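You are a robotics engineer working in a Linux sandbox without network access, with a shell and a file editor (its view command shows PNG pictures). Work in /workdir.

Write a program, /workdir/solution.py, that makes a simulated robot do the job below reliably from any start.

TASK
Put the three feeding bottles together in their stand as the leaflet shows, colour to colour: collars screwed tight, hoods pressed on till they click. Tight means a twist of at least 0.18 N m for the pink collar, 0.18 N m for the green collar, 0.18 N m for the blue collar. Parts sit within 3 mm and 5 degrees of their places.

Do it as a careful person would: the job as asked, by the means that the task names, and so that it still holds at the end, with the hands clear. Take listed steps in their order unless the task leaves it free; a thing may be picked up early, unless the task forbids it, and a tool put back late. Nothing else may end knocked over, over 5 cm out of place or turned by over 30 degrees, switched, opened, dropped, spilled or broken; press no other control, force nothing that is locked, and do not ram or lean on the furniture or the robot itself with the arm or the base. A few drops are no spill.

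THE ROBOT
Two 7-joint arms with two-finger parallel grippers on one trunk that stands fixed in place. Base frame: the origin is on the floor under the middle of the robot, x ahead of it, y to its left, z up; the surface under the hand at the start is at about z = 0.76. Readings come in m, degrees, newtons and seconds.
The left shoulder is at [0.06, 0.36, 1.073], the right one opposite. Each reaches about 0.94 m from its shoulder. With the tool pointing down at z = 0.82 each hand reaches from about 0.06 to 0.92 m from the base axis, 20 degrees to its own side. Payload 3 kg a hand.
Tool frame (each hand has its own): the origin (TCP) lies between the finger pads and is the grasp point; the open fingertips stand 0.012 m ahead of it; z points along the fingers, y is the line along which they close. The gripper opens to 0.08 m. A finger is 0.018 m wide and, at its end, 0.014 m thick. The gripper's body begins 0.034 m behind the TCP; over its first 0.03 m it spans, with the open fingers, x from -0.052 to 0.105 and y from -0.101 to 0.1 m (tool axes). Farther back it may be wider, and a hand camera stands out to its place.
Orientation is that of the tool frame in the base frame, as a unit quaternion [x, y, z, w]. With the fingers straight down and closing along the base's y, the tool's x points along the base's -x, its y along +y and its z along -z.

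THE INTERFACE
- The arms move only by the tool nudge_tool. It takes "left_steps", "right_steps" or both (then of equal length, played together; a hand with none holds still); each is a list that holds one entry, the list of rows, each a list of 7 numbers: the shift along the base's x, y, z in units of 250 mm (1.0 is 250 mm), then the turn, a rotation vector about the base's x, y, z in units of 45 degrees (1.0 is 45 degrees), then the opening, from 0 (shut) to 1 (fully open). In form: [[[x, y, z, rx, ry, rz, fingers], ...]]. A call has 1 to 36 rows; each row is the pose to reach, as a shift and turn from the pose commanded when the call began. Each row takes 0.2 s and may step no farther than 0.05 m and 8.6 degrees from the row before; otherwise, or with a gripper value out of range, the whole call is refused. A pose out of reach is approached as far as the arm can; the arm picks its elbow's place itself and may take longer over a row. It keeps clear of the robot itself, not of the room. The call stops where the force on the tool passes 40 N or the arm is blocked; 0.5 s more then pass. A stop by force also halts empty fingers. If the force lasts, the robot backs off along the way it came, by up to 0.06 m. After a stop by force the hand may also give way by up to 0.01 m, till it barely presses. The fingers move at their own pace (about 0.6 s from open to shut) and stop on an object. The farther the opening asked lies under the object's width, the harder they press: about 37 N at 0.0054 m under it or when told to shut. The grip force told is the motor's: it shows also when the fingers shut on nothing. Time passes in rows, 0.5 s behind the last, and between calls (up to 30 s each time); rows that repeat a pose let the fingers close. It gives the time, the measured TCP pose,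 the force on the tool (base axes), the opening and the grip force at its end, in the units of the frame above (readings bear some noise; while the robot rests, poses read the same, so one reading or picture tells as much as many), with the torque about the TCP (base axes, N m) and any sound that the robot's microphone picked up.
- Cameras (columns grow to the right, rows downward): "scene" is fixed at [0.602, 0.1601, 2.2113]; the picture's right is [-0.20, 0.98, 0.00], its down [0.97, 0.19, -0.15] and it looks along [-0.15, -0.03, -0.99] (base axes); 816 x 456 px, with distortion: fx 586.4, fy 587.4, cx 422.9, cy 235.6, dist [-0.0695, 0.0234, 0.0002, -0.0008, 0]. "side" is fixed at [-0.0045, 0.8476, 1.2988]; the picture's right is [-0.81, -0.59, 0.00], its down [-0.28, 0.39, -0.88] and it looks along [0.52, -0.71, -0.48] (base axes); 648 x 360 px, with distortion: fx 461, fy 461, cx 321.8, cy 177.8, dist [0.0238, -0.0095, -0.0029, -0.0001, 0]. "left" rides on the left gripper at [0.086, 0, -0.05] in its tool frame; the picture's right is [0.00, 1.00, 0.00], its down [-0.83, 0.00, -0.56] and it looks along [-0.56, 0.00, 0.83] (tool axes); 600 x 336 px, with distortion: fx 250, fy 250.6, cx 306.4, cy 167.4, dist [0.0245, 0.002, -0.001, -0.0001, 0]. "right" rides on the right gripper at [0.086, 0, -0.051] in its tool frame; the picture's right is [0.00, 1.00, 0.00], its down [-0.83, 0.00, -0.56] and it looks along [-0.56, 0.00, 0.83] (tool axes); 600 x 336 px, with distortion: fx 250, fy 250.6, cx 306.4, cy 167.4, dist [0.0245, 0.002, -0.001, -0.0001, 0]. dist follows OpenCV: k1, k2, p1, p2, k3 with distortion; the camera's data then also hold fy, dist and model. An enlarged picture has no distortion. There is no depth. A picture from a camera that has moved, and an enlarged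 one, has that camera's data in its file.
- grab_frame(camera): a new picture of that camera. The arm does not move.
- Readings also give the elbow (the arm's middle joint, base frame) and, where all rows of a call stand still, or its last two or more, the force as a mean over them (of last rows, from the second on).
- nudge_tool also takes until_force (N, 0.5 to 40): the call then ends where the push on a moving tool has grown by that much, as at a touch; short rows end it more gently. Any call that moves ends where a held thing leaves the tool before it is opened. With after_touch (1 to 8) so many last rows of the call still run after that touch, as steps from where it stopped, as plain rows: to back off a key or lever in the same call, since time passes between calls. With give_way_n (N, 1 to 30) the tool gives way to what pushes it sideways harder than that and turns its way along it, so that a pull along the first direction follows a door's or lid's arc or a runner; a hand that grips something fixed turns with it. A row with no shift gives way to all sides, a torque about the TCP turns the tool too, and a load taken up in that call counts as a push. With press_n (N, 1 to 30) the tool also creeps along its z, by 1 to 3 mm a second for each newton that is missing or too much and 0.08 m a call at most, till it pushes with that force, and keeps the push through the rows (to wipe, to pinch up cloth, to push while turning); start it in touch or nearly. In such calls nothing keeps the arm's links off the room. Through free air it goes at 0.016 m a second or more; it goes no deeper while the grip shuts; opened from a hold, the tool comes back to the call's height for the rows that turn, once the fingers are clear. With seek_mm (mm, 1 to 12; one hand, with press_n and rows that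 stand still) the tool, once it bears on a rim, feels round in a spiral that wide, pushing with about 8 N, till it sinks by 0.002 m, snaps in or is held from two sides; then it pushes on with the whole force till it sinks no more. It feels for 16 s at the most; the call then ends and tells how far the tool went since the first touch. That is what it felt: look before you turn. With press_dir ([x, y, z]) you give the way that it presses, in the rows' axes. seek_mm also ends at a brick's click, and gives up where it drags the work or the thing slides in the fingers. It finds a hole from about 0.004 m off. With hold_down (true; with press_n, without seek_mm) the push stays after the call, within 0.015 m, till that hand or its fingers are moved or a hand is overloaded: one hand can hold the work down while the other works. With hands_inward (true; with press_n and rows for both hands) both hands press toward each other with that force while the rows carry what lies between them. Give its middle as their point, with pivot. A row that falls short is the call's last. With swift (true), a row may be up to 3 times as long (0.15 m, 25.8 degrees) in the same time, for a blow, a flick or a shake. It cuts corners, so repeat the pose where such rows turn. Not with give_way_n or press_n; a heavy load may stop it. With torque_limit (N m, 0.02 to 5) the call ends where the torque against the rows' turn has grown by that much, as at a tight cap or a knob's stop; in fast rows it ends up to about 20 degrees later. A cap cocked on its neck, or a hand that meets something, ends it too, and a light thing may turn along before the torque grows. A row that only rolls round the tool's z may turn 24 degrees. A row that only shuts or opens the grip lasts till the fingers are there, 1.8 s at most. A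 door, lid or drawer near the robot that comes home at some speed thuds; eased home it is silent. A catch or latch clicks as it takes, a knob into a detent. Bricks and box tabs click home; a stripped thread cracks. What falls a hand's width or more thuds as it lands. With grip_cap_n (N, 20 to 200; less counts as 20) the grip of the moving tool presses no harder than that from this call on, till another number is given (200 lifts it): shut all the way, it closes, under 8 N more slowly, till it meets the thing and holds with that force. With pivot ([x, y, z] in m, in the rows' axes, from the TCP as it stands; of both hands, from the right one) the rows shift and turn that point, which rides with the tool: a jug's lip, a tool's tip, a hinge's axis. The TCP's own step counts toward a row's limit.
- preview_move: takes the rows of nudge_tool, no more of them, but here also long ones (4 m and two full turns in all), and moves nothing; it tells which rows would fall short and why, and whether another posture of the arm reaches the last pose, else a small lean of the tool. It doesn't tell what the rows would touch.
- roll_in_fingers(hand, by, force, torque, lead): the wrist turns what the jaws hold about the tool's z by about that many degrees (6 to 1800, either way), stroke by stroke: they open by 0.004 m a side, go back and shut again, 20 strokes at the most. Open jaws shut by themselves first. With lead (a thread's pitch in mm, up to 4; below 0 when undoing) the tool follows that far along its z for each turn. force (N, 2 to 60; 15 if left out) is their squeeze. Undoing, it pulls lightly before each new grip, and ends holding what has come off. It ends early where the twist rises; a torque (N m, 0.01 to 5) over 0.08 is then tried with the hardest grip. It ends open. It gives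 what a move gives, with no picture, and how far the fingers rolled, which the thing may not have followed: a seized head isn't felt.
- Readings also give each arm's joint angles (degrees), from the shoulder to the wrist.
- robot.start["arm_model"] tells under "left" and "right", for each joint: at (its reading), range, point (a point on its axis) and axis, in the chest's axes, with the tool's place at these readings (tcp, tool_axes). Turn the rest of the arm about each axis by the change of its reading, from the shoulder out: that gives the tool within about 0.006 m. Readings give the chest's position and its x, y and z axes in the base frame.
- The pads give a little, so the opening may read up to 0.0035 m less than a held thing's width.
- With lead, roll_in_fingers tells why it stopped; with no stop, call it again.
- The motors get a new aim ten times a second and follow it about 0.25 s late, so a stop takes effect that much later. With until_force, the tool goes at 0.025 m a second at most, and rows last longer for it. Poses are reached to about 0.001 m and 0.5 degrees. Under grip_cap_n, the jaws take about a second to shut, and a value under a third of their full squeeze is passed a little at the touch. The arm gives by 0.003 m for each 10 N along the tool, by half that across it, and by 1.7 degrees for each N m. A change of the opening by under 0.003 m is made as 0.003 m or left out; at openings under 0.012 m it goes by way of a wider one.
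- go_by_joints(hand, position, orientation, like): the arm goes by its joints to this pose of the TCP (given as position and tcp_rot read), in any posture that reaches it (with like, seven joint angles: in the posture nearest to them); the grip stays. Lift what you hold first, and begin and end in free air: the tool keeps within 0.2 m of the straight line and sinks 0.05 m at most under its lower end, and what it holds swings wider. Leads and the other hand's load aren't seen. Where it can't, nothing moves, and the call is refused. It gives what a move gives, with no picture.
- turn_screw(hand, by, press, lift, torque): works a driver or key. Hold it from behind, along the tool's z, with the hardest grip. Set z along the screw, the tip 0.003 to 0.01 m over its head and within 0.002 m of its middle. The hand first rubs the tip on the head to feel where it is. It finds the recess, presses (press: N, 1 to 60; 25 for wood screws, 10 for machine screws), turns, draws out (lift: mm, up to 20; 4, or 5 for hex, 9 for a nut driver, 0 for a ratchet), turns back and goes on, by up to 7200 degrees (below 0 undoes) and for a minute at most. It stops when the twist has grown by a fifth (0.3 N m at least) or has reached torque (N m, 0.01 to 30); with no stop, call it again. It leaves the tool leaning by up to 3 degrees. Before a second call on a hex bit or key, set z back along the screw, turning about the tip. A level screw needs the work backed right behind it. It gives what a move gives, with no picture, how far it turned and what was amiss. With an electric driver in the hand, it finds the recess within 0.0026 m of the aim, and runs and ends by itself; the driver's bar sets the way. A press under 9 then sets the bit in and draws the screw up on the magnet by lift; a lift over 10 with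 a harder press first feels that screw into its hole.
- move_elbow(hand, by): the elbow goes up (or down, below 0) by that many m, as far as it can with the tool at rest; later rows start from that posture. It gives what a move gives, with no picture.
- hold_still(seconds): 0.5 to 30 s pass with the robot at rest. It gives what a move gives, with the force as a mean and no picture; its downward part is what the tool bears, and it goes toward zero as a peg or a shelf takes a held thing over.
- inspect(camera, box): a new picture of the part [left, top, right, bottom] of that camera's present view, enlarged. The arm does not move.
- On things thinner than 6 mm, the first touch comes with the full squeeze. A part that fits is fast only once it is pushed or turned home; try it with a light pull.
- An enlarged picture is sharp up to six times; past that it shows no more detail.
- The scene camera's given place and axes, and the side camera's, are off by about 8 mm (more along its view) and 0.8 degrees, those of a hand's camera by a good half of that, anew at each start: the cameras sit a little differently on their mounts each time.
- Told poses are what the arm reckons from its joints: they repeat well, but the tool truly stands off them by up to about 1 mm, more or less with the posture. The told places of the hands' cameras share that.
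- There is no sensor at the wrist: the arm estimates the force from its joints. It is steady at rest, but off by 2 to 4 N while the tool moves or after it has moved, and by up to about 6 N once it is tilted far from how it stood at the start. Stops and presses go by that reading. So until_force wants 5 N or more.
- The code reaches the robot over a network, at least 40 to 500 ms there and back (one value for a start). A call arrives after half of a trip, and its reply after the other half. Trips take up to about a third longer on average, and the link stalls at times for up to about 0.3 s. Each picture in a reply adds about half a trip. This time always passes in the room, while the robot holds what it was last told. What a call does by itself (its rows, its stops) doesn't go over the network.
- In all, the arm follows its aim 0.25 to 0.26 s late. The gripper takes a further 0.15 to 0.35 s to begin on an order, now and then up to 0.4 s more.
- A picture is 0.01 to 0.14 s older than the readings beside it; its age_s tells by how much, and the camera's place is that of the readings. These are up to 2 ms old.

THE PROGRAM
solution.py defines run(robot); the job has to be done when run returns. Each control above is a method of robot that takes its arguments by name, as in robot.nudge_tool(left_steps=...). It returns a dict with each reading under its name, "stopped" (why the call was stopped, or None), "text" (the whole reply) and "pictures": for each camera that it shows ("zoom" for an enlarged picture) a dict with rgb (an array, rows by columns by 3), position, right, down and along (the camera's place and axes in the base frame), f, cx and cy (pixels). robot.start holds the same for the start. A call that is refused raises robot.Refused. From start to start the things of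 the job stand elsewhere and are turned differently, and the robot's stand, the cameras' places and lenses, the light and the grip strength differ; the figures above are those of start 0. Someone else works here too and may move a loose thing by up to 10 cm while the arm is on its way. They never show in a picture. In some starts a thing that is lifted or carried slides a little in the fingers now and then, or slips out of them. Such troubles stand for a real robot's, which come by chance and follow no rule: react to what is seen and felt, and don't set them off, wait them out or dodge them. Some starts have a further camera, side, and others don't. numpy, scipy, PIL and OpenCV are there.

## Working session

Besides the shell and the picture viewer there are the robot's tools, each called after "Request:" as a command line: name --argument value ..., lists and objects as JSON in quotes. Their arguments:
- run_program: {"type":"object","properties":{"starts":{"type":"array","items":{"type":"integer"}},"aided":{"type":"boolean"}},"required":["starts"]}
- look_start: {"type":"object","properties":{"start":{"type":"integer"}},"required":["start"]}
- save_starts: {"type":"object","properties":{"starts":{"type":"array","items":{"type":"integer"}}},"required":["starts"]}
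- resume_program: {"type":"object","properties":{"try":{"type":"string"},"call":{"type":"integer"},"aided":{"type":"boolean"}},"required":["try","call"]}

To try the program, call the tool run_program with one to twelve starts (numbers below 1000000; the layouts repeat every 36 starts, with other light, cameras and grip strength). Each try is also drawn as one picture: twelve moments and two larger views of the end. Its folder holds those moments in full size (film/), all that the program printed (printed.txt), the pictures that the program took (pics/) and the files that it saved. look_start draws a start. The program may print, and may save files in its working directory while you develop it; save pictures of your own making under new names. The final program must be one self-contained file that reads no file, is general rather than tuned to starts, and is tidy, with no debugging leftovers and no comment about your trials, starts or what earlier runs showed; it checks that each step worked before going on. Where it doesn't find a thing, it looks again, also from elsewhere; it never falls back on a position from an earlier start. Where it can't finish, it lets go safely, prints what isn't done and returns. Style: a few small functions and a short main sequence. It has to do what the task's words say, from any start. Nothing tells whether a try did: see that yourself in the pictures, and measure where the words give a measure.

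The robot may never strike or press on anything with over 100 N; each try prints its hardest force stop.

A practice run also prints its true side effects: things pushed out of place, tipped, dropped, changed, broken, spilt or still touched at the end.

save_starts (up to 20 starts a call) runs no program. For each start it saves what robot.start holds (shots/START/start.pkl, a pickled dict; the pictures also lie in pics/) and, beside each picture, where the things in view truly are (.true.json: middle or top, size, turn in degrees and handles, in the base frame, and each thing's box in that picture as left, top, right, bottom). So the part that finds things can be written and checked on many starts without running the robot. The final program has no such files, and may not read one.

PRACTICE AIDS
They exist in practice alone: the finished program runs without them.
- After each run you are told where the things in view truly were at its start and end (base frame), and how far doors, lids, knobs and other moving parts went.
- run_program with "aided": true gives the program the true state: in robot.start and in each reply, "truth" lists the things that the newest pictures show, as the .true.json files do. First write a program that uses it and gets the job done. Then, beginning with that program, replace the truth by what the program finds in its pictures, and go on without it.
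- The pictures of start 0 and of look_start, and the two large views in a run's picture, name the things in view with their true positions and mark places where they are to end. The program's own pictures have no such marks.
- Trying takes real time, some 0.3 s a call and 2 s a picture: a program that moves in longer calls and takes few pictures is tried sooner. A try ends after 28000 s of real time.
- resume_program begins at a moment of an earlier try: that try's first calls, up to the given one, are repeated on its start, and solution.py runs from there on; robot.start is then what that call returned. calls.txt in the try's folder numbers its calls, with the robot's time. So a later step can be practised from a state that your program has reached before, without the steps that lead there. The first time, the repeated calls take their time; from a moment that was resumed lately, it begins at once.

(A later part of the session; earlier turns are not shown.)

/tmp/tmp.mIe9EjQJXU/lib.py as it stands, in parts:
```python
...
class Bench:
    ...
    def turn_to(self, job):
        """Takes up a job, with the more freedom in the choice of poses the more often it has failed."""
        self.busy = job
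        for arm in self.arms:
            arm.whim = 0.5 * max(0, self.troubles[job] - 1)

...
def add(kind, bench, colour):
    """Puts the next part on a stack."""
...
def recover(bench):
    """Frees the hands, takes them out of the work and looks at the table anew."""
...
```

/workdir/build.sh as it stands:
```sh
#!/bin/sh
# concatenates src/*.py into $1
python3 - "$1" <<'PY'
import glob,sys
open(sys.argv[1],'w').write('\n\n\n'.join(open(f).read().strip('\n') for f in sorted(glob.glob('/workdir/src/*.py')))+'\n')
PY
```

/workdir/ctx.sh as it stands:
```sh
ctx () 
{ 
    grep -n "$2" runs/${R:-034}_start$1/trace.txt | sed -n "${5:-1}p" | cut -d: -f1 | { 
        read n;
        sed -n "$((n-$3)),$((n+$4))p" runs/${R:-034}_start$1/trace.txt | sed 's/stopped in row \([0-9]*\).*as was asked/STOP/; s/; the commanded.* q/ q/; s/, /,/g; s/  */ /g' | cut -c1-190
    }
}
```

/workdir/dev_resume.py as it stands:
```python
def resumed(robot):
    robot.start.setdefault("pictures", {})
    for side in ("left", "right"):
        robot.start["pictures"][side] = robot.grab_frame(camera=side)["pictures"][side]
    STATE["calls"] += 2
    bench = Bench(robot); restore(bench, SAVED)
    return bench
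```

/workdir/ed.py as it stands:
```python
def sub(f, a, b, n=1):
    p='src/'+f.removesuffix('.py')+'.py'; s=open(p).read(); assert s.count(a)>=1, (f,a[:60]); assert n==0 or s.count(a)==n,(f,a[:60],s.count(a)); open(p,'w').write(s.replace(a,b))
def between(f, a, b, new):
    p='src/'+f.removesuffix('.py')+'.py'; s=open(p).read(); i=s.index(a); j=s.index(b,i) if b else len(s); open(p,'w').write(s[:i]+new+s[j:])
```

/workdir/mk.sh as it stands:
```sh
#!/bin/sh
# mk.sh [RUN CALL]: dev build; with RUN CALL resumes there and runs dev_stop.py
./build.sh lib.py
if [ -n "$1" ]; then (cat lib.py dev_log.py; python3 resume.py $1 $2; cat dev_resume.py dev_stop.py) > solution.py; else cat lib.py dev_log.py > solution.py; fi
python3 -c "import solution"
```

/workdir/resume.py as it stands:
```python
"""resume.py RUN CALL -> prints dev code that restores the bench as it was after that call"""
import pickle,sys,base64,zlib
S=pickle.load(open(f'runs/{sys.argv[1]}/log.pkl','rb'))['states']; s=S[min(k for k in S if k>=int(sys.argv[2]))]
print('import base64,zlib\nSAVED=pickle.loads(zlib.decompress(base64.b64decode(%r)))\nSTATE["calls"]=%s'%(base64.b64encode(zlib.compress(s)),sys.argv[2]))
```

```bash
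cd /workdir; cat src/i_plan.py src/g_room.py
```

```text
@dataclass(frozen=True)
class Handling:
    """How a kind of part is gripped and where it belongs (m and N)."""
    tips: float  # the lowest height on the part to which the fingers may reach
    opening: float  # of the jaws before and after the grip
    width: float  # that the jaws read when they hold it
    squeeze: float
    seat: float  # height of its foot over the table when it is in place
    clear: float  # how far over that it is free of what it goes into
    enough: float  # how far over that it may stop and still have gone in
    drop: float = 0.0  # how far over its place it is let go


HANDLING = {"bottle": Handling(0.1, 0.062, 0.039, 30, 0.01, 0.022, 0.012),
            "tube": Handling(0.0885, 0.054, 0.0375, 20, 0.025, 0.1, 0.025, 0.013),
            "teat": Handling(0.01, 0.046, 0.021, 20, 0.122, 0.005, 0.003),
            "collar": Handling(0.0045, 0.066, 0.051, 200, 0.1135, 0.053, 0.0095),
            "hood": Handling(0.013, 0.07, 0.0525, 200, 0.125, 0.041, 0.0055)}
LEANS = (0, 15, -15, 30, -30, 40, -40, 50, -50, 60, -60, 70, -70, 80, -80, 90, -90)
YAWS = range(0, 360, 15)
INVERTED = 135
SEAT = TABLE + HANDLING["collar"].seat
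PITCH = 0.003
GRIP = 0.0255
TWIST_STROKE = 30
TIGHT = 0.35


def slant_cost(frames):
    """Cost of leaning the hand, forward or (far more) sideways."""
    return 2 * np.arccos(np.clip(-frames[:, 2, 2], -1, 1)) ** 2 + 15 * frames[:, 2, 1] ** 2


def grips(arm, room, part, leans, steep=0.7, shy=0.0):
    """For each lean of the hand against the part's axis, the best pose that grips the part; by its foot if it is upside down.

    steep is how nearly down the fingers must point, and shy how much less deep than usual they reach.
    """
    how, aims, way_up = HANDLING[part.kind], np.array(list(itertools.product(YAWS, leans))), 1
    if part.lean() > INVERTED:
        how, way_up = replace(how, tips=0.0148, opening=0.068), -1
    frames = part.frame * [1, way_up, way_up] @ np.array([pointing(*aim) for aim in aims])
    aims, frames = aims[-frames[:, 2, 2] > steep], frames[-frames[:, 2, 2] > steep]
    if not len(aims):
        return {}
    heights = how.tips + way_up * (shy + 0.008 * np.cos(np.radians(aims[:, 1:])) + 0.009 * np.abs(np.sin(np.radians(aims[:, 1:]))))
    places = part.at(heights) - 0.004 * frames[:, :, 2]
    fingertips = places[:, 2] + (frames[:, 2] @ np.vstack(hand_shape(how.opening)[:2]).T).min(1)
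    places[:, 2] += np.clip(TABLE + 0.0045 - fingertips, 0, 0.004)
    poses = ranked(arm, room, places, frames, how.opening, slant_cost(frames), max(0.06, how.clear + 0.03))
    return {aims[pose.number, 1]: pose for pose in poses[::-1]}


def rough_grips(arm, room, part):
    """Poses that grip a lying part anywhere along it; jaws that stand askew turn it as they shut."""
    poses, surface, top = [], skin(part.pieces()), 0.6 * np.vstack(SHAPES[part.kind])[:, 2].max()
    for skew in (0, 15, 30, 45, 54, 62):
        heights = np.arange(top, 0.015 / np.cos(np.radians(skew)), -0.006)
        if not len(heights) or any(pose.cost < 0.5 + skew / 15 for pose in poses):
            break
        aims = np.array(list(itertools.product({skew, -skew, 180 + skew, 180 - skew}, range(-45, 46, 9), heights, (0.005, 0.009))))
        frames = np.array([pointing(azimuth(part.frame[:, 2]) + yaw, tilt) for yaw, tilt in aims[:, :2]])
        places = part.at(aims[:, 2:3]) - aims[:, 3:] * frames[:, :, 2]
        costs = slant_cost(frames) + skew / 15 + 30 * (top - aims[:, 2]) + 400 * (aims[:, 3] - 0.005)
        x, y, z = np.moveaxis((surface - places[:, None]) @ frames, 2, 0)
        openings = 0.014 + 0.004 * np.ceil(500 * np.abs(y * (np.abs(x) < 0.012)).max(1))
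        openings[((z < -0.031) & (-0.055 < x) & (x < 0.108)).any(1)] = np.inf
        for opening in set(openings[openings < 0.08]):
            these = openings == opening
            poses += ranked(arm, room, places[these], frames[these], opening, costs[these], 0.06)[:1]
    return poses


def destination(bench, part, colour):
    """The part as it is to stand on a stack."""
    return replace(part, place=np.append(bench.stacks[colour][-1].middle()[:2], TABLE + HANDLING[part.kind].seat), frame=np.eye(3))


def any_ways(bench, part, room):
    """Ways (cost, arm, grip) to take a part at all, such that it can be set upright if it should be; the best first."""
    ways = [(pose.cost, arm, pose) for arm in bench.arms for pose in grips(arm, room, part, LEANS).values()]
    if not ways and part.kind != "tube" and not 30 < part.lean() < INVERTED:
        ways = [(pose.cost + 2, arm, pose) for arm in bench.arms for pose in grips(arm, room, part, LEANS, shy=0.007).values()]
    if 60 < part.lean() < INVERTED:
        ways += [(pose.cost, arm, pose) for arm in bench.arms for pose in rough_grips(arm, room, part)]
    if 30 < part.lean() < INVERTED and part.kind != "tube":
        ways = [(cost + resting_slant(part.within(pose.place, pose.frame), pose.opening)[0] / 2, arm, pose) for cost, arm, pose in ways]
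    return sorted(ways, key=lambda way: way[0])


def direct_ways(bench, part, colour):
    """Ways (cost, arm, grip) to take a part such that the same hand can put it on a stack, the best first."""
    goal, ways = destination(bench, part, colour), []
    goal.place = goal.place + HANDLING[part.kind].drop * UP
    here, there = bench.room(part), bench.room(part, *bench.stacks[colour])
    for arm in bench.arms if part.kind == "tube" or part.lean() < 30 else ():
        picks = grips(arm, here, part, LEANS)
        seats = grips(arm, there, goal, list(picks), 0.3) if picks else {}
        ways += [(picks[lean].cost + seat.cost, arm, picks[lean]) for lean, seat in seats.items()]
    return sorted(ways, key=lambda way: way[0])


def foreseen(bench, kind):
    """The bench as it will be when the parts of a kind are put on."""
    later = copy.copy(bench)
    later.loose = [part for part in bench.loose if KINDS.index(part.kind) >= KINDS.index(kind)]
    later.stacks = {colour: stack + [seated(k, stack) for k in KINDS[len(stack) - 1:KINDS.index(kind) + 1]] for colour, stack in bench.stacks.items()}
    return later


def standing_poses(bench, arm, colour):
    """Poses in which the arm's load stands in its place on a stack, the best first."""
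    how, level = HANDLING[arm.load.kind], pointing(0)
    frames = np.array([turn(np.radians(yaw) * UP) @ aligning(level @ arm.load.frame[:, 2], UP) @ level for yaw in YAWS])
    places = destination(bench, arm.load, colour).place + how.drop * UP - frames @ arm.load.place
    return ranked(arm, bench.room(*bench.stacks[colour]), places, frames, how.opening, slant_cost(frames), how.clear + 0.03)


def open_spots(bench, radius, keep_off):
    """Places on the table with room round them and so far from the stand's middle, those within easy reach of both arms first."""
    free = np.uint8(bench.open_table() & (np.linalg.norm(GRID - bench.rings()[1].place[:2], axis=2) > keep_off))
    free = cv2.erode(free * ~bench.doubted, np.ones((11, 11))) * (sum(footprint(thing, free.shape, CORNER) for thing in bench.things()) == 0)
    room = cv2.distanceTransform(np.uint8(free), cv2.DIST_L2, 5) * CELL
    scores = (room > radius + 0.008) * (1 + np.minimum(room, radius + 0.04) - 0.15 * np.linalg.norm(GRID - [0.42, 0.1], axis=2))
    while scores.max() > 0:
        row, column = np.unravel_index(scores.argmax(), scores.shape)
        yield GRID[row, column]
        cv2.circle(scores, (int(column), int(row)), 12, 0, -1)


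def settled(part):
    """The part as it will come to rest on the table."""
    lean = min(RESTS[part.kind], key=lambda rest: abs(rest - part.lean()))
    rest, = resting(part.kind, part.colour, [lean], [azimuth(part.frame[:, 2])])
    return replace(rest, place=rest.place + part.middle() * LEVEL)


def resting_slant(load, opening, most=70):
    """Cost, lean and height of the hand as it best sets a load down: upright if that can be, else lying."""
    options, rests, play = [], RESTS[load.kind], 7 if load.kind == "bottle" else 20
    for tilt in range(-most, most + 1):
        part, hand = load.placed(np.zeros(3), pointing(0, tilt)), np.vstack(hand_shape(opening)) @ pointing(0, tilt)[2]
        low = np.vstack(part.pieces())[:, 2].min() - 0.001
        drop = max(0, 0.006 + low - hand.min())
        misfit = min(((part.lean() - rest) / play) ** 2 + (rest - rests[0]) / 9 for rest in rests)
        options.append((misfit + 200 * drop + abs(tilt) / 400, tilt, TABLE + drop - low))
    return min(options)


def resting_poses(bench, arm, most):
    """Ways (cost, pose) to lay the arm's load down, with the hand leant so far at most, where it will be easy to take."""
    load, opening, options = arm.load, min(0.08, arm.width() + 0.018), []
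    _, tilt, z = resting_slant(load, opening, most)
    frames, rest = np.array([pointing(yaw, tilt) for yaw in range(0, 360, 45)]), settled(load.placed(np.zeros(3), pointing(0, tilt)))
    radius, lies = np.linalg.norm((np.vstack(rest.pieces()) - rest.middle())[:, :2], axis=1).max(), rest.lean() > 30
    later, colour = foreseen(bench, load.kind), load.colour if load.colour in COLOURS else bench.rings()[1].colour
    for spot in itertools.islice(open_spots(bench, radius, 0.13 if load.kind == "hood" else 0), 10):
        poses = ranked(arm, bench.room(), np.c_[spot - (frames @ load.middle())[:, :2], np.full(8, z)], frames, opening, rise=0.06)
        for pose in poses[:6 if lies else 1]:
            ways = direct_ways(later, settled(load.placed(pose.place, pose.frame)), colour)
            options.append((0.3 * pose.cost + (ways[0][0] if ways else 20), pose))
        if options and min(cost for cost, _ in options) < (3.3 if lies else 0.9):
            break
    return options


def meeting(bench, giver):
    """Poses (giver, taker) in which a load that is held by its foot lies level between the hands, their jaws crosswise."""
    taker, how, room, load = bench.other(giver), HANDLING[giver.load.kind], bench.room(), giver.load
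    aims = np.array(list(itertools.product((0.36, 0.48), (-0.04, 0.1), (0.9, 0.98, 1.06), (-30, 0, 30), range(0, 360, 45))))
    axes = np.array([turn(np.radians(yaw) * UP) @ aligning(UP, heading(90 * giver.inward)) @ turn(np.radians(roll) * UP) for yaw, roll in aims[:, 3:]])
    frames, ways = axes @ load.frame.T, []
    gives = {pose.number: pose for pose in ranked(giver, room, aims[:, :3] - frames @ load.place, frames, 0.08, 8 * (aims[:, 2] - 0.9))}
    for yaw in (90, 270):
        for take in ranked(taker, room, aims[:, :3] + (how.tips + 0.012) * axes[:, :, 2], axes @ pointing(yaw), 0.08):
            ways += [(gives[take.number].cost + take.cost, gives[take.number], take)] if take.number in gives else []
    for _, give, take in sorted(ways, key=lambda way: way[0]):
        if all(np.linalg.norm(shifted(arm, pose, -0.08 * pose.frame[:, 2]).place - pose.place) > 0.07 for arm, pose in ((giver, give), (taker, take))):
            return give, take


def screw_stroke(bench, colour):
    """The arm, first pose and angle of the best stroke for turning a collar."""
    room, collar, options = bench.room(*bench.stacks[colour]), bench.stacks[colour][-1], []
    for arm in bench.arms:
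        for pose in ranked(arm, room, [collar.at(GRIP)] * len(YAWS), list(map(pointing, YAWS)), HANDLING["collar"].opening, rise=0.08)[:1]:
            postures = np.tile(pose.posture, (20, 1))
            postures[:, 6] = (arm.chain.low[6] + arm.chain.high[6]) / 2 + arm.inward * np.radians(np.arange(-142.5, 150, 15))
            frames, margins = arm.chain.forward(postures)[3], room.margin(arm, postures, pose.opening)
            for first, count in itertools.product(range(16), (4, 6, 8, 11)):
                if first + count < 20 and margins[first:first + count + 1].min() > 0.003:
                    cost = pose.cost - count / 4 - 100 * min(0.012, margins[first:first + count + 1].min()) + abs(first + count / 2 - 9.5) / 20
                    options.append((cost, arm, replace(pose, frame=pointing(azimuth(-frames[first, :, 0])), posture=postures[first]), 15 * count))
    if not options:
        raise Trouble(f"no hand can turn the {collar}")
    return min(options, key=lambda option: option[0])[1:]


def side_holds(bench, room, helper, colour):
    """Poses in which a hand, slanting in clear of the neighbours, holds a bottle by its body."""
    middle, bottle = bench.rings()[1], bench.stacks[colour][1]
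    row, end = middle.frame[:, 0], (bench.stacks[colour][0].place - middle.place) @ middle.frame[:, 0] / 0.086
    yaws = azimuth(row) + np.array(YAWS)
    aims = [(yaw, tilt) for yaw in yaws for tilt in (50, 55) if abs(heading(yaw) @ row) < 0.1 or end * heading(yaw) @ row < -0.1]
    places = [bottle.at(0.0665 + 0.0016 * (tilt - 50)) - 0.012 * heading(yaw) for yaw, tilt in aims]
    frames = [pointing(*aim) for aim in aims]
    return [pose for swivel in (0, -0.5, -0.8, -1.1) for pose in ranked(helper, room, places, frames, 0.072, rise=0.12, swivel=swivel)]


def tightening_way(bench, colour, *without):
    """The best way (cost, helper, hold, arm, grip) for one hand to hold a bottle while the other twists its collar."""
    room, ways = bench.room(*without, *(part for stack in bench.stacks.values() for part in stack[1:])), []
    places, frames = [bench.stacks[colour][-1].at(GRIP)] * len(YAWS), [bench.rings()[1].frame @ pointing(yaw) for yaw in YAWS]
    for helper, arm in itertools.permutations(bench.arms):
        holds = side_holds(bench, room, helper, colour)
        for grip in ranked(arm, room, places, frames, HANDLING["collar"].opening, rise=0.1):
            if not arm.chain.low[6] + 0.1 < grip.posture[6] + arm.inward * np.radians(TWIST_STROKE) < arm.chain.high[6] - 0.1:
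                continue
            low, high = balls(arm, np.array([grip.posture, drawn_back(arm, grip).posture]))[:, None]
            for hold in holds:
                facing = np.degrees(np.angle(complex(*grip.frame[:2, 0]) / complex(*hold.frame[:2, 2]))) - TWIST_STROKE / 2
                if abs(facing) < 31:
                    others = balls(helper, hold.posture[None])
                    gap = min(apart(low[:, :6], others)[0], apart(low, others[:, :6])[0], apart(high, others)[0] + 0.01)
                    ways += [(hold.cost + grip.cost + abs(facing) / 50 + 0.02 / gap, helper, hold, arm, grip)] if gap > 0.003 else []
    room, ways = bench.room(*without), sorted(ways, key=lambda way: way[0])
    while ways:
        _, helper, hold, arm, grip = ways[0]
        moves = (helper, hold, helper.keep_off), (arm, grip, balls(helper, hold.posture[None]))
        if all(route(hand, room, others, hand.home, drawn_back(hand, pose))[1] <= 0 for hand, pose, others in moves):
            return ways[0]
        ways = [way for way in ways if way[2] is not hold]
    return (np.inf,)
BALL = 0.06
GRAIN = 0.0005
POST = np.array([-0.18, 0.0])


def skin(pieces):
    """Points about 7 mm apart on the surfaces of convex pieces."""
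    points = []
    for piece in pieces:
        count = int(np.ptp(piece, axis=0).max() / 0.006) + 2
        mix = np.array([(i, j, count - i - j) for i in range(count + 1) for j in range(count + 1 - i)]) / count
        points.append((mix @ piece[ConvexHull(piece).simplices]).reshape(-1, 3))
    points = np.vstack(points)
    return np.vstack([points[np.unique(np.round(points / 0.007) @ [1, 1e3, 1e6], return_index=True)[1]], *pieces[:2]])


def balls(arm, postures):
    """Middles of the balls that fill the arm: six from elbow to wrist, two behind the gripper, three in it, four at the shoulder."""
    joints, axes, places, frames = arm.chain.forward(postures)
    shoulder, elbow, wrist, across = joints[:, 1], joints[:, 3], joints[:, 5], 0.065 * arm.inward * axes[:, 5]
    links = [elbow + 0.07 * axes[:, 3], elbow - 0.07 * axes[:, 3], (elbow + wrist) / 2, (elbow + 2 * wrist) / 3 + across, wrist + across, wrist]
    hand = [(0, 0, -0.25), (0, 0, -0.19), (0.04, 0, -0.05), (0, 0.05, -0.05), (0, -0.05, -0.05)]
    base = [shoulder + 0.07 * axes[:, 1], shoulder - 0.07 * axes[:, 1], (shoulder + elbow) / 2, shoulder - 0.12 * UP]
    return np.stack(links + [places + frames @ point for point in hand] + base, 1)


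def apart(some, others):
    """The least gap between two arms' balls, for each posture of the first."""
    return np.linalg.norm(some[:, :, None] - others, axis=3).min((1, 2)) - 2 * BALL


class Room:
    """How much free space there is round the things and the walls; all that lies under a thing counts as filled."""

    def __init__(self, things, table):
        tops = np.zeros(GRID.shape[:2])
        for piece in (piece for thing in things for piece in thing.pieces()):
            mask = np.zeros(tops.shape, np.uint8)
            paint(mask, (piece[:, 1::-1] - CORNER[::-1]) / CELL, 1)
            roofs = ConvexHull(piece).equations
            roofs = roofs[roofs[:, 2] > 0.2]
            heights = (-(GRID[mask > 0] @ roofs[:, :2].T + roofs[:, 3]) / roofs[:, 2]).min(1)
            tops[mask > 0] = np.maximum(tops[mask > 0], heights)
        if table:
            self.near_edge = table[0][0]
            tops[(GRID[..., 0] > table[1][0]) | (GRID[..., 1] < table[0][1] - 0.145)] = 3
        layers = (cv2.distanceTransform(np.uint8(tops < TABLE + CELL * (layer + 0.5)), cv2.DIST_L2, 5) for layer in range(75))
        self.free = np.array([np.uint8(np.minimum(cells, 30) * (CELL / GRAIN) + 0.5) for cells in layers])

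    def gap(self, points, limit):
        """Distance from the points to the nearest obstacle, as far as limit."""
        cells = np.int32(np.round((points - np.append(CORNER, TABLE)) / CELL))
        rows, columns = np.moveaxis(np.clip(cells[..., :2], 0, np.array(GRID.shape[:2]) - 1), -1, 0)
        gaps = np.minimum(limit, 3 * (points[..., 2] - TABLE - 0.002))
        for down in range(int(limit / CELL)):
            layers = np.clip(cells[..., 2] - down, 0, len(self.free) - 1)
            gaps = np.minimum(gaps, np.hypot(GRAIN * self.free[layers, rows, columns], down * CELL))
        return gaps

    def link_gap(self, arm, postures):
        links = balls(arm, postures)[:, :8]
        return np.min([self.gap(links, 0.1), links[..., 2] - TABLE, np.linalg.norm(links[..., :2] - POST, axis=2) - 0.03], (0, 2)) - BALL

    def hand_gap(self, places, frames, opening, load=None):
        hand = skin(hand_shape(opening) + (load.pieces() if load else []))
        return np.array([self.gap(hand @ frame.T + place, 0.04).min() for place, frame in zip(places, frames)])

    def margin(self, arm, postures, opening, load=None):
        """For each posture the least gap that the hand, its load and the links leave."""
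        return np.minimum(self.hand_gap(*arm.chain.forward(postures)[2:], opening, load), self.link_gap(arm, postures))


def ranked(arm, room, places, frames, opening, costs=0.0, rise=0.0, swivel=0.0):
    """Those of the poses that the arm reaches, and can rise from, without touching anything; the best first."""
    def arm_gap(postures):
        return 0.55 * np.minimum(room.link_gap(arm, postures), apart(balls(arm, postures), arm.keep_off))

    margins = room.hand_gap(np.array(places), np.array(frames), opening)
    free = np.flatnonzero(margins > 0.003)
    if not len(free):
        return []
    places, frames, costs = np.array(places)[free], np.array(frames)[free], np.broadcast_to(costs, margins.shape)[free]
    postures, strains = arm.chain.inverse(places, frames, swivel)
    raised, smooth = arm.chain.follow(postures, rise * UP, 2 + int(rise / 0.03))
    margins = (smooth[-1] & (strains < np.inf)) * np.minimum.reduce([margins[free], arm_gap(postures), arm_gap(raised[-1])])
    across = np.maximum(0, arm.inward * (places[:, 1] - 0.14) - 0.14)
    costs = costs + strains + 5 * np.maximum(0, 1 - margins / 0.022) ** 3 + 20 * across + 0.04 * np.abs(postures - arm.posture()).sum(1)
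    costs += 2 * np.maximum(0, np.abs(raised[-1] - postures).max(1) - 0.2 - 2.5 * rise) + arm.whim * np.random.random(len(costs))
    return [Pose(places[k], frames[k], postures[k], opening, costs[k], free[k]) for k in np.argsort(costs) if margins[k] > 0.003]


def shifted(arm, pose, shift, room=None):
    """The pose shifted as far as the arm follows, clear of the walls and the other arm; given a room, clear of it and at ease."""
    count = 8 + int(np.linalg.norm(shift) / 0.025)
    postures, good = (values[:, 0] for values in arm.chain.follow(pose.posture[None], np.array(shift), count))
    gaps = np.minimum(arm.walls.link_gap(arm, postures), apart(balls(arm, postures), arm.keep_off))
    good &= gaps >= min(0.008, gaps[0] - 0.001)
    if room:
        good &= room.margin(arm, postures, arm.width(), arm.load) > 0.018
        good &= arm.chain.strain(postures) < arm.chain.strain(pose.posture) + 0.5
    last = max(0, good.cumprod().sum() - 1)
    return replace(pose, place=pose.place + np.multiply(shift, last / (count - 1)), posture=postures[last])


def drawn_back(arm, pose):
    """The pose from which a hand comes to a grip on a stack, and to which it withdraws."""
    return shifted(arm, shifted(arm, pose, -0.04 * pose.frame[:, 2]), 0.1 * UP)


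def slide(arm, pose):
    """Shifts the tool, at a gentle pace, to the place of a pose."""
    shift = pose.place - arm.pose()[0]
    if np.linalg.norm(shift) > 0.003:
        arm.nudge(shift, rows=min(35, 1 + int(np.linalg.norm(shift) / 0.022)))


def rise(arm, by):
    """Lifts the tool straight up, as far as the arm reaches."""
    slide(arm, shifted(arm, arm.stance(), max(0, by) * UP))


def level_way(arm, room, aim):
    """The poses of the level way over the table, straight or round a corner, that ends nearest to an aim."""
    start = arm.stance()
    shift = (aim - start.place) * LEVEL
    end = shifted(arm, start, shift, room)
    ways = [(np.linalg.norm((aim - end.place) * LEVEL), [end])]
    for share, aside in itertools.product((0.15, 0.5, 0.85), (0.07, -0.07, 0.13, -0.13)) if ways[0][0] > 0.14 else ():
        corner = shifted(arm, start, share * shift + aside * np.cross(UP, unit(shift)), room)
        if corner.place[0] > min(start.place[0], room.near_edge + 0.06):
            end = shifted(arm, corner, (aim - corner.place) * LEVEL, room)
            ways.append((np.linalg.norm((aim - end.place) * LEVEL) + 0.3 * abs(aside), [corner, end]))
    return min(ways, key=lambda way: way[0])[1]


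def carry(arm, room, aim):
    """Takes a load toward a place, lifting it only as far as it takes to clear what lies on the way."""
    for height in (0.03, 0.07, 0.145):
        climb = TABLE + height - np.vstack(arm.held().pieces())[:, 2].min()
        if climb > -0.015 and np.linalg.norm((aim - arm.pose()[0]) * LEVEL) > 0.02:
            rise(arm, climb)
            for pose in level_way(arm, room, aim):
                slide(arm, pose)
    rise(arm, aim[2] - arm.pose()[0][2])


def detours(arm, start, goal):
    """Lists of poses that lead from a start to a goal: straight, over the top or round the arm's own side."""
    yield [goal]
    poses = start, arm.halfway(start, goal), goal
    for far, aside, height in ((0.8, 0, max(start.place[2], goal.place[2]) + 0.06), (0.48, 0, 1.2), (0.48, 0.15, 1.0), (0.48, 0.15, 1.2)):
        first, between, last = (shifted(arm, pose, [min(0, far - pose.place[0]), -arm.inward * aside, max(0, height - pose.place[2])])
                                for pose in poses)
        yield from ([between, goal], [first, goal], [last, goal], [first, last, goal])


def route(arm, room, others, start, goal):
    """The poses by which an arm best gets to a goal past the things and the other arm's balls, and by how much they lack room."""
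    ways = []
    for way in detours(arm, start, goal):
        legs = [np.linspace(a.posture, b.posture, 30) for a, b in zip([start, *way], way)]
        gaps = np.minimum(room.margin(arm, np.vstack(legs), arm.width(), arm.load), apart(balls(arm, np.vstack(legs)), others))
        wanted = np.minimum(0.02, np.minimum(gaps[0] + 0.003 * np.arange(len(gaps)), gaps[-1] + 0.003 * np.arange(len(gaps))[::-1]))
        lack = min(0.01, gaps[0], gaps[-1]) - gaps.min()
        cost = (wanted - gaps).max() + 2 * max(0, lack) + 0.002 * len(legs)
        ways.append((cost, way, lack))
        if cost < 0.007:
            break
    return min(ways, key=lambda option: option[0])[1:]


def travel(arm, other, room, goal):
    """Goes to a pose in free air; where there is no way, it looks for one from farther up and out."""
    for _ in range(4):
        way, lack = route(arm, room, balls(other, other.posture()[None]), arm.stance(), goal)
        if lack < 0.005:
            for pose in way:
                arm.swing(pose)
            return
        rise(arm, min(0.04, 1.1 - arm.pose()[0][2]))
        slide(arm, shifted(arm, arm.stance(), np.clip([0.48, 0.1 - 0.2 * arm.inward, 0] - arm.pose()[0], -0.06, 0.06) * LEVEL, room))
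    raise Trouble("there is no free way for the arm")
```

```bash
cd /workdir; cat > dev_stop.py <<'E'
def dev_run(robot):
    bench = resumed(robot); bench.turn_to((1, "pink"))
    for _ in range(4):
        try:
            recover(bench)
            add("tube", bench, "pink")
            break
        except (Trouble, robot.Refused) as trouble:
            print("Trouble", trouble); bench.troubles[bench.busy] += 1; bench.turn_to(bench.busy)
E
./mk.sh 039_start90 159
```

```text
(no output)
```

Request:
resume_program --try "039_start90" --call 159

```text
start 90: the program ran to its end; ended at 345 s after 42 calls; force stops 0; side effects: none; picture: runs/040_start90/film.png
truly, at the start (base frame, m): bottle stand middle [0.508, 0.139, 0.776], turned 96.0 degrees; pink feeding bottle middle [0.368, 0.255, 0.817], turned -12.0 degrees; vent tube middle [0.518, 0.466, 0.775], turned -2.0 degrees; teat middle [0.311, -0.003, 0.782], turned -113.0 degrees; green feeding bottle middle [0.558, 0.355, 0.817], turned -168.0 degrees; vent tube middle [0.712, 0.423, 0.771], turned 118.0 degrees; teat middle [0.511, -0.233, 0.782], turned 169.0 degrees; blue feeding bottle middle [0.356, 0.372, 0.817], turned 9.0 degrees; vent tube middle [0.641, 0.564, 0.771], turned -177.0 degrees; teat middle [0.529, -0.054, 0.782], turned 149.0 degrees; pink collar middle [0.393, -0.017, 0.769], turned -54.0 degrees; pink hood middle [0.503, -0.316, 0.785], turned -117.0 degrees; green collar middle [0.3, -0.285, 0.769], turned 158.0 degrees; green hood middle [0.356, -0.133, 0.785], turned -96.0 degrees; blue collar middle [0.362, 0.095, 0.769], turned -141.0 degrees; blue hood middle [0.602, -0.258, 0.785], turned -98.0 degrees
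truly, at the end (base frame, m): bottle stand middle [0.508, 0.139, 0.776], turned 96.0 degrees; pink feeding bottle middle [0.517, 0.054, 0.827], turned -23.0 degrees; vent tube middle [0.507, 0.138, 0.836], turned -128.0 degrees; teat middle [0.311, -0.003, 0.782], turned -113.0 degrees; green feeding bottle middle [0.507, 0.138, 0.827], turned 161.0 degrees; vent tube middle [0.518, 0.054, 0.836], turned -39.0 degrees; teat middle [0.511, -0.233, 0.782], turned 169.0 degrees; blue feeding bottle middle [0.499, 0.224, 0.827], turned -4.0 degrees; vent tube middle [0.498, 0.224, 0.836], turned -80.0 degrees; teat middle [0.529, -0.054, 0.782], turned 149.0 degrees; pink collar middle [0.393, -0.017, 0.769], turned -54.0 degrees; pink hood middle [0.503, -0.316, 0.785], turned -117.0 degrees; green collar middle [0.3, -0.285, 0.769], turned 158.0 degrees; green hood middle [0.356, -0.133, 0.785], turned -96.0 degrees; blue collar middle [0.362, 0.095, 0.769], turned -141.0 degrees; blue hood middle [0.602, -0.258, 0.785], turned -98.0 degrees
real 96 sim 344.6
```

```bash
cd /workdir; grep -v "seen_top\|revised\|swivelled\|genexpr" runs/040_start90/trace.txt | sed -n 12,50p | cut -c1-170
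```

```text
 172  293.1   r go  [0.3602, -0.0203, 1.1701] F [-0.2, -0.6, -0.4] Tz -0.07  w 0.0625  q [44, -15, 1, 119, 8, 83, 44]
 173  293.1 look 3 right overview
 174  295.2   r go  [0.3802, -0.3102, 1.17] F [-0.2, -0.6, 0.3] Tz 0.11  w 0.0625  q [8, -36, 0, 136, 1, 89, 8]
 175  295.2 look 4 right overview
 175  295.2 == add tube pink
 175  295.2 == pick left tube cost 1.0 open 0.054
 176  303.5   l go  [0.6343, 0.3975, 0.9833] F [0.8, -1.6, -0.8] Tz 0.19  w 0.018  q [-6, 12, -4, 118, 30, 57, -119]
 177  303.5 look 5 left confirm
 178  305.1   l jaws  [0.6341, 0.3982, 0.9832] F [1.9, 0.7, -0.4] Tz 0.11  w 0.0539  q [-6, 12, -4, 118, 30, 57, -119]
 179  307.4   l pick  [0.6342, 0.3986, 0.8375] F [-0.2, 0.0, -0.6] Tz 0.2  w 0.0539  q [-8, 27, 0, 119, 39, 42, -130]
 180  307.4 look 6 left pick
 180  307.4    fit pick tube moved [0.5, 1.2, -1.3] turned 1.5 match 0.64 [0.6348, 0.3489, 0.773]
 180  307.4    fit pick tube moved [0.2, 0.0, 0.0] turned 0.2 match 0.73 [0.635, 0.3489, 0.773]
 181  308.5   l pick  [0.633, 0.3996, 0.8223] F [-0.6, -1.3, -0.6] Tz 0.04  w 0.0539  q [-8, 29, 0, 119, 40, 40, -130]
 182  310.9   l pick  [0.634, 0.399, 0.7825] F [0.6, -0.8, -1.0] Tz -0.05  w 0.0539  q [-9, 34, 2, 117, 42, 37, -133]
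 183  312.9   l jaws  [0.634, 0.3989, 0.7825] F [0.6, -0.7, -1.0] Tz -0.05  w 0.0374  q [-9, 34, 2, 117, 42, 37, -133]
 184  314.5   l draw_out  [0.6342, 0.4835, 0.7859] F [0.0, -0.9, -0.8] Tz 0.2  w 0.0374  q [-14, 36, -3, 112, 39, 43, -137]
 185  315.8   l rise  [0.6339, 0.4834, 0.8157] F [1.1, -0.6, -0.7] Tz -0.1  w 0.0374  q [-14, 32, -3, 113, 37, 45, -135]
 186  315.8 look 7 left pick
 186  315.8    fit check_load tube moved [-1.9, -0.6, 0.5] turned 0.0 match 0.93 [-0.0436, -0.0006, 0.0296]
 186  315.8 == line_up left pink
 187  318.3   l rise  [0.6344, 0.4833, 0.8535] F [0.1, 0.5, -0.6] Tz -0.06  w 0.0374  q [-14, 28, -4, 114, 35, 48, -133]
 188  321.7   l carry  [0.5513, 0.3094, 0.8535] F [1.1, -0.5, -0.2] Tz -0.03  w 0.0374  q [-4, 14, 6, 138, 45, 32, -127]
 189  322.7   l carry  [0.5502, 0.294, 0.8537] F [0.1, 0.3, -0.4] Tz 0.04  w 0.0374  q [-3, 14, 7, 138, 46, 32, -126]
 190  324.3   l rise  [0.5495, 0.2939, 0.9291] F [1.3, -0.3, -1.2] Tz 0.26  w 0.0374  q [-3, 3, 6, 139, 38, 40, -117]
 191  327.5   l carry  [0.52, 0.0514, 0.9283] F [0.3, 0.7, -0.9] Tz 0.12  w 0.0374  q [14, 10, 19, 134, 39, 26, -91]
 192  329.2   l rise  [0.52, 0.0515, 1.0355] F [0.9, 0.4, -1.0] Tz 0.13  w 0.0374  q [13, -2, 17, 131, 32, 40, -82]
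 193  332.7   l go  [0.5192, 0.0515, 1.0353] F [1.5, 2.7, -2.2] Tz 0.25  w 0.0374  q [43, 43, -2, 65, -19, 128, -23]
 194  332.7 look 8 left confirm
 195  332.7 look 9 left line_up
 195  332.7    fit check_load tube moved [-2.6, 0.1, 1.2] turned 0.0 match 0.95 [-0.0444, 0.0001, 0.0303]
 196  334.3   l line_up  [0.5196, 0.0518, 0.9944] F [0.5, 2.5, -0.7] Tz 0.16  w 0.0374  q [42, 45, -2, 68, -19, 124, -21]
 196  334.3 == lower left
 197  338.9   l touch  [0.5196, 0.0519, 0.8997] F [0.1, 2.5, -0.1] Tz 0.07  w 0.0374  q [42, 51, -1, 70, -17, 115, -18]
 198  340.3   l jaws  [0.5197, 0.0519, 0.8998] F [0.3, 2.4, 0.0] Tz 0.07  w 0.0543  q [42, 51, -1, 70, -17, 115, -18]
 199  341.9   l rise  [0.5193, 0.0522, 0.9797] F [2.7, 2.8, -2.2] Tz 0.01  w 0.0543  q [42, 45, -1, 69, -18, 122, -21]
 199  341.9 == verify left pink
 200  344.6   l go  [0.5171, 0.0554, 0.9667] F [0.4, -0.7, -1.0] Tz 0.19  w 0.0543  q [32, 8, 2, 125, 0, 47, -26]
 201  344.6 look 10 left verify
```

```bash
cd /workdir; . ./ctx.sh; R=039 ctx 87 "does not sit right" 22 6 | grep -v "seen_top\|revised" | cut -c1-175; cat runs/039_start87/printed.txt
```

```text
 81 164.9 l rise [0.3954,0.1608,0.9413] F [0.5,-0.6,-1.3] Tz 0.01 w 0.0396 q [19,-15,12,156,5,38,-6]
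 82 166.1 l carry [0.3891,0.1502,0.9411] F [2.2,-1.0,0.7] Tz 0.02 w 0.0396 q [20,-15,13,156,6,38,-4]
 83 167.9 l rise [0.389,0.1503,1.0169] F [2.0,-1.0,-0.7] Tz -0.03 w 0.0396 q [20,-24,12,152,6,52,-5]
 84 170.3 l carry [0.3176,0.0376,1.0168] F [0.8,-1.7,0.7] Tz -0.21 w 0.0396 q [28,-21,23,148,11,52,10]
 85 172.5 l go [0.3175,0.0376,0.9384] F [2.0,-0.1,0.2] Tz -0.03 w 0.0396 q [50,-10,2,153,1,38,-39]
 86 172.5 look 23 left confirm
 87 172.5 look 24 left line_up
 87 172.5 fit note_top pink ring moved [2.0,2.4,0.0] turned 0.0 match 1.00 [0.3194,0.0407,0.781]
 87 172.5 fit check_load pink bottle moved [0.0,0.4,1.4] turned 0.0 match 0.76 [0.0,0.0004,0.0584]
 88 174.6 l line_up [0.3194,0.04,0.9116] F [2.3,-1.9,1.0] Tz 0.14 w 0.0396 q [49,-6,2,154,0,33,-39]
 88 174.6 == lower left
 89 176.3 l touch [0.3195,0.0394,0.8986] F [0.8,-1.0,-1.3] Tz -0.03 w 0.0396 STOP; the c q [49,-4,2,154,0,31,-39]
 90 176.3 look 25 left lower
 90 176.3 fit check_load pink bottle moved [0.0,0.5,1.2] turned 0.0 match 0.66 [0.0,0.0005,0.0582]
 91 195.1 l press {'press_n': 10,'seek_mm': 5} [0.315,0.0417,0.882] F [7.2,-5.1,9.2] Tz 0.03 -0.02 w 0.0396 q [48,-2,3,156,-1,26,-37]
 92 196.3 l jaws [0.3126,0.0439,0.8827] F [4.5,-2.6,0.0] Tz -0.02 w 0.0396 q [48,-3,3,156,-1,27,-38]
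 93 197.8 l jaws [0.3117,0.0436,0.8829] F [1.9,-0.5,0.9] Tz 0.08 w 0.0616 q [48,-3,3,155,0,28,-38]
 94 199.6 l rise [0.3115,0.0445,0.9627] F [-0.1,-1.4,-0.6] Tz 0.11 w 0.0616 q [48,-15,3,153,1,42,-39]
 94 199.6 == verify left pink
 95 200.9 l go [0.3195,0.0408,0.964] F [-1.7,-0.6,0.4] Tz 0.04 w 0.0616 q [51,-14,0,152,-1,42,-39]
 96 200.9 look 26 left verify
 96 200.9 fit verify pink bottle moved [-4.2,2.9,-0.0] turned 0.0 match 0.65 [0.3152,0.0437,0.827]
 96 200.9 !! the pink bottle does not sit right over the pink ring
 96 200.9 == recover
 97 202.7 l back_off [0.3193,0.0406,1.0039] F [0.5,-1.7,0.6] Tz 0.03 w 0.0616 q [51,-18,0,149,0,49,-39]
 98 204.7 l rise [0.319,0.0405,1.1041] F [0.0,-1.7,0.5] Tz -0.04 w 0.0616 q [51,-25,0,140,0,66,-39]
 99 207.8 l park [0.3699,0.4999,1.1706] F [0.7,-2.7,-0.3] Tz -0.07 w 0.0616 q [-22,-34,0,135,-4,88,-22]
 100 209.9 l go [0.5208,0.1988,1.1692] F [0.3,-1.0,0.9] Tz 0.11 w 0.0616 q [16,-7,2,110,3,86,18]
 101 209.9 look 27 left overview
Trouble: the pink bottle does not sit right over the pink ring.
The blue collar is tight at 0.57 N m.
The green collar is tight at 0.46 N m.
The pink collar is tight at 0.43 N m.
Trouble: something on the table has moved.
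real 2327 sim 1306.5
```

```bash
cd /workdir; python3 - <<'E'
from ed import sub
sub('m_main','''        except (Trouble, robot.Refused) as trouble:
            print''','''        except (Trouble, robot.Refused, ValueError) as trouble:
            print''')
sub('m_main','suppress(Trouble, robot.Refused):','suppress(Trouble, robot.Refused, ValueError):')
E
grep -n "ValueError" src/*; ./mk.sh; cp -r src src_bak_041
```

```text
src/m_main.py:53:        except (Trouble, robot.Refused, ValueError) as trouble:
src/m_main.py:58:        with contextlib.suppress(Trouble, robot.Refused, ValueError):
```

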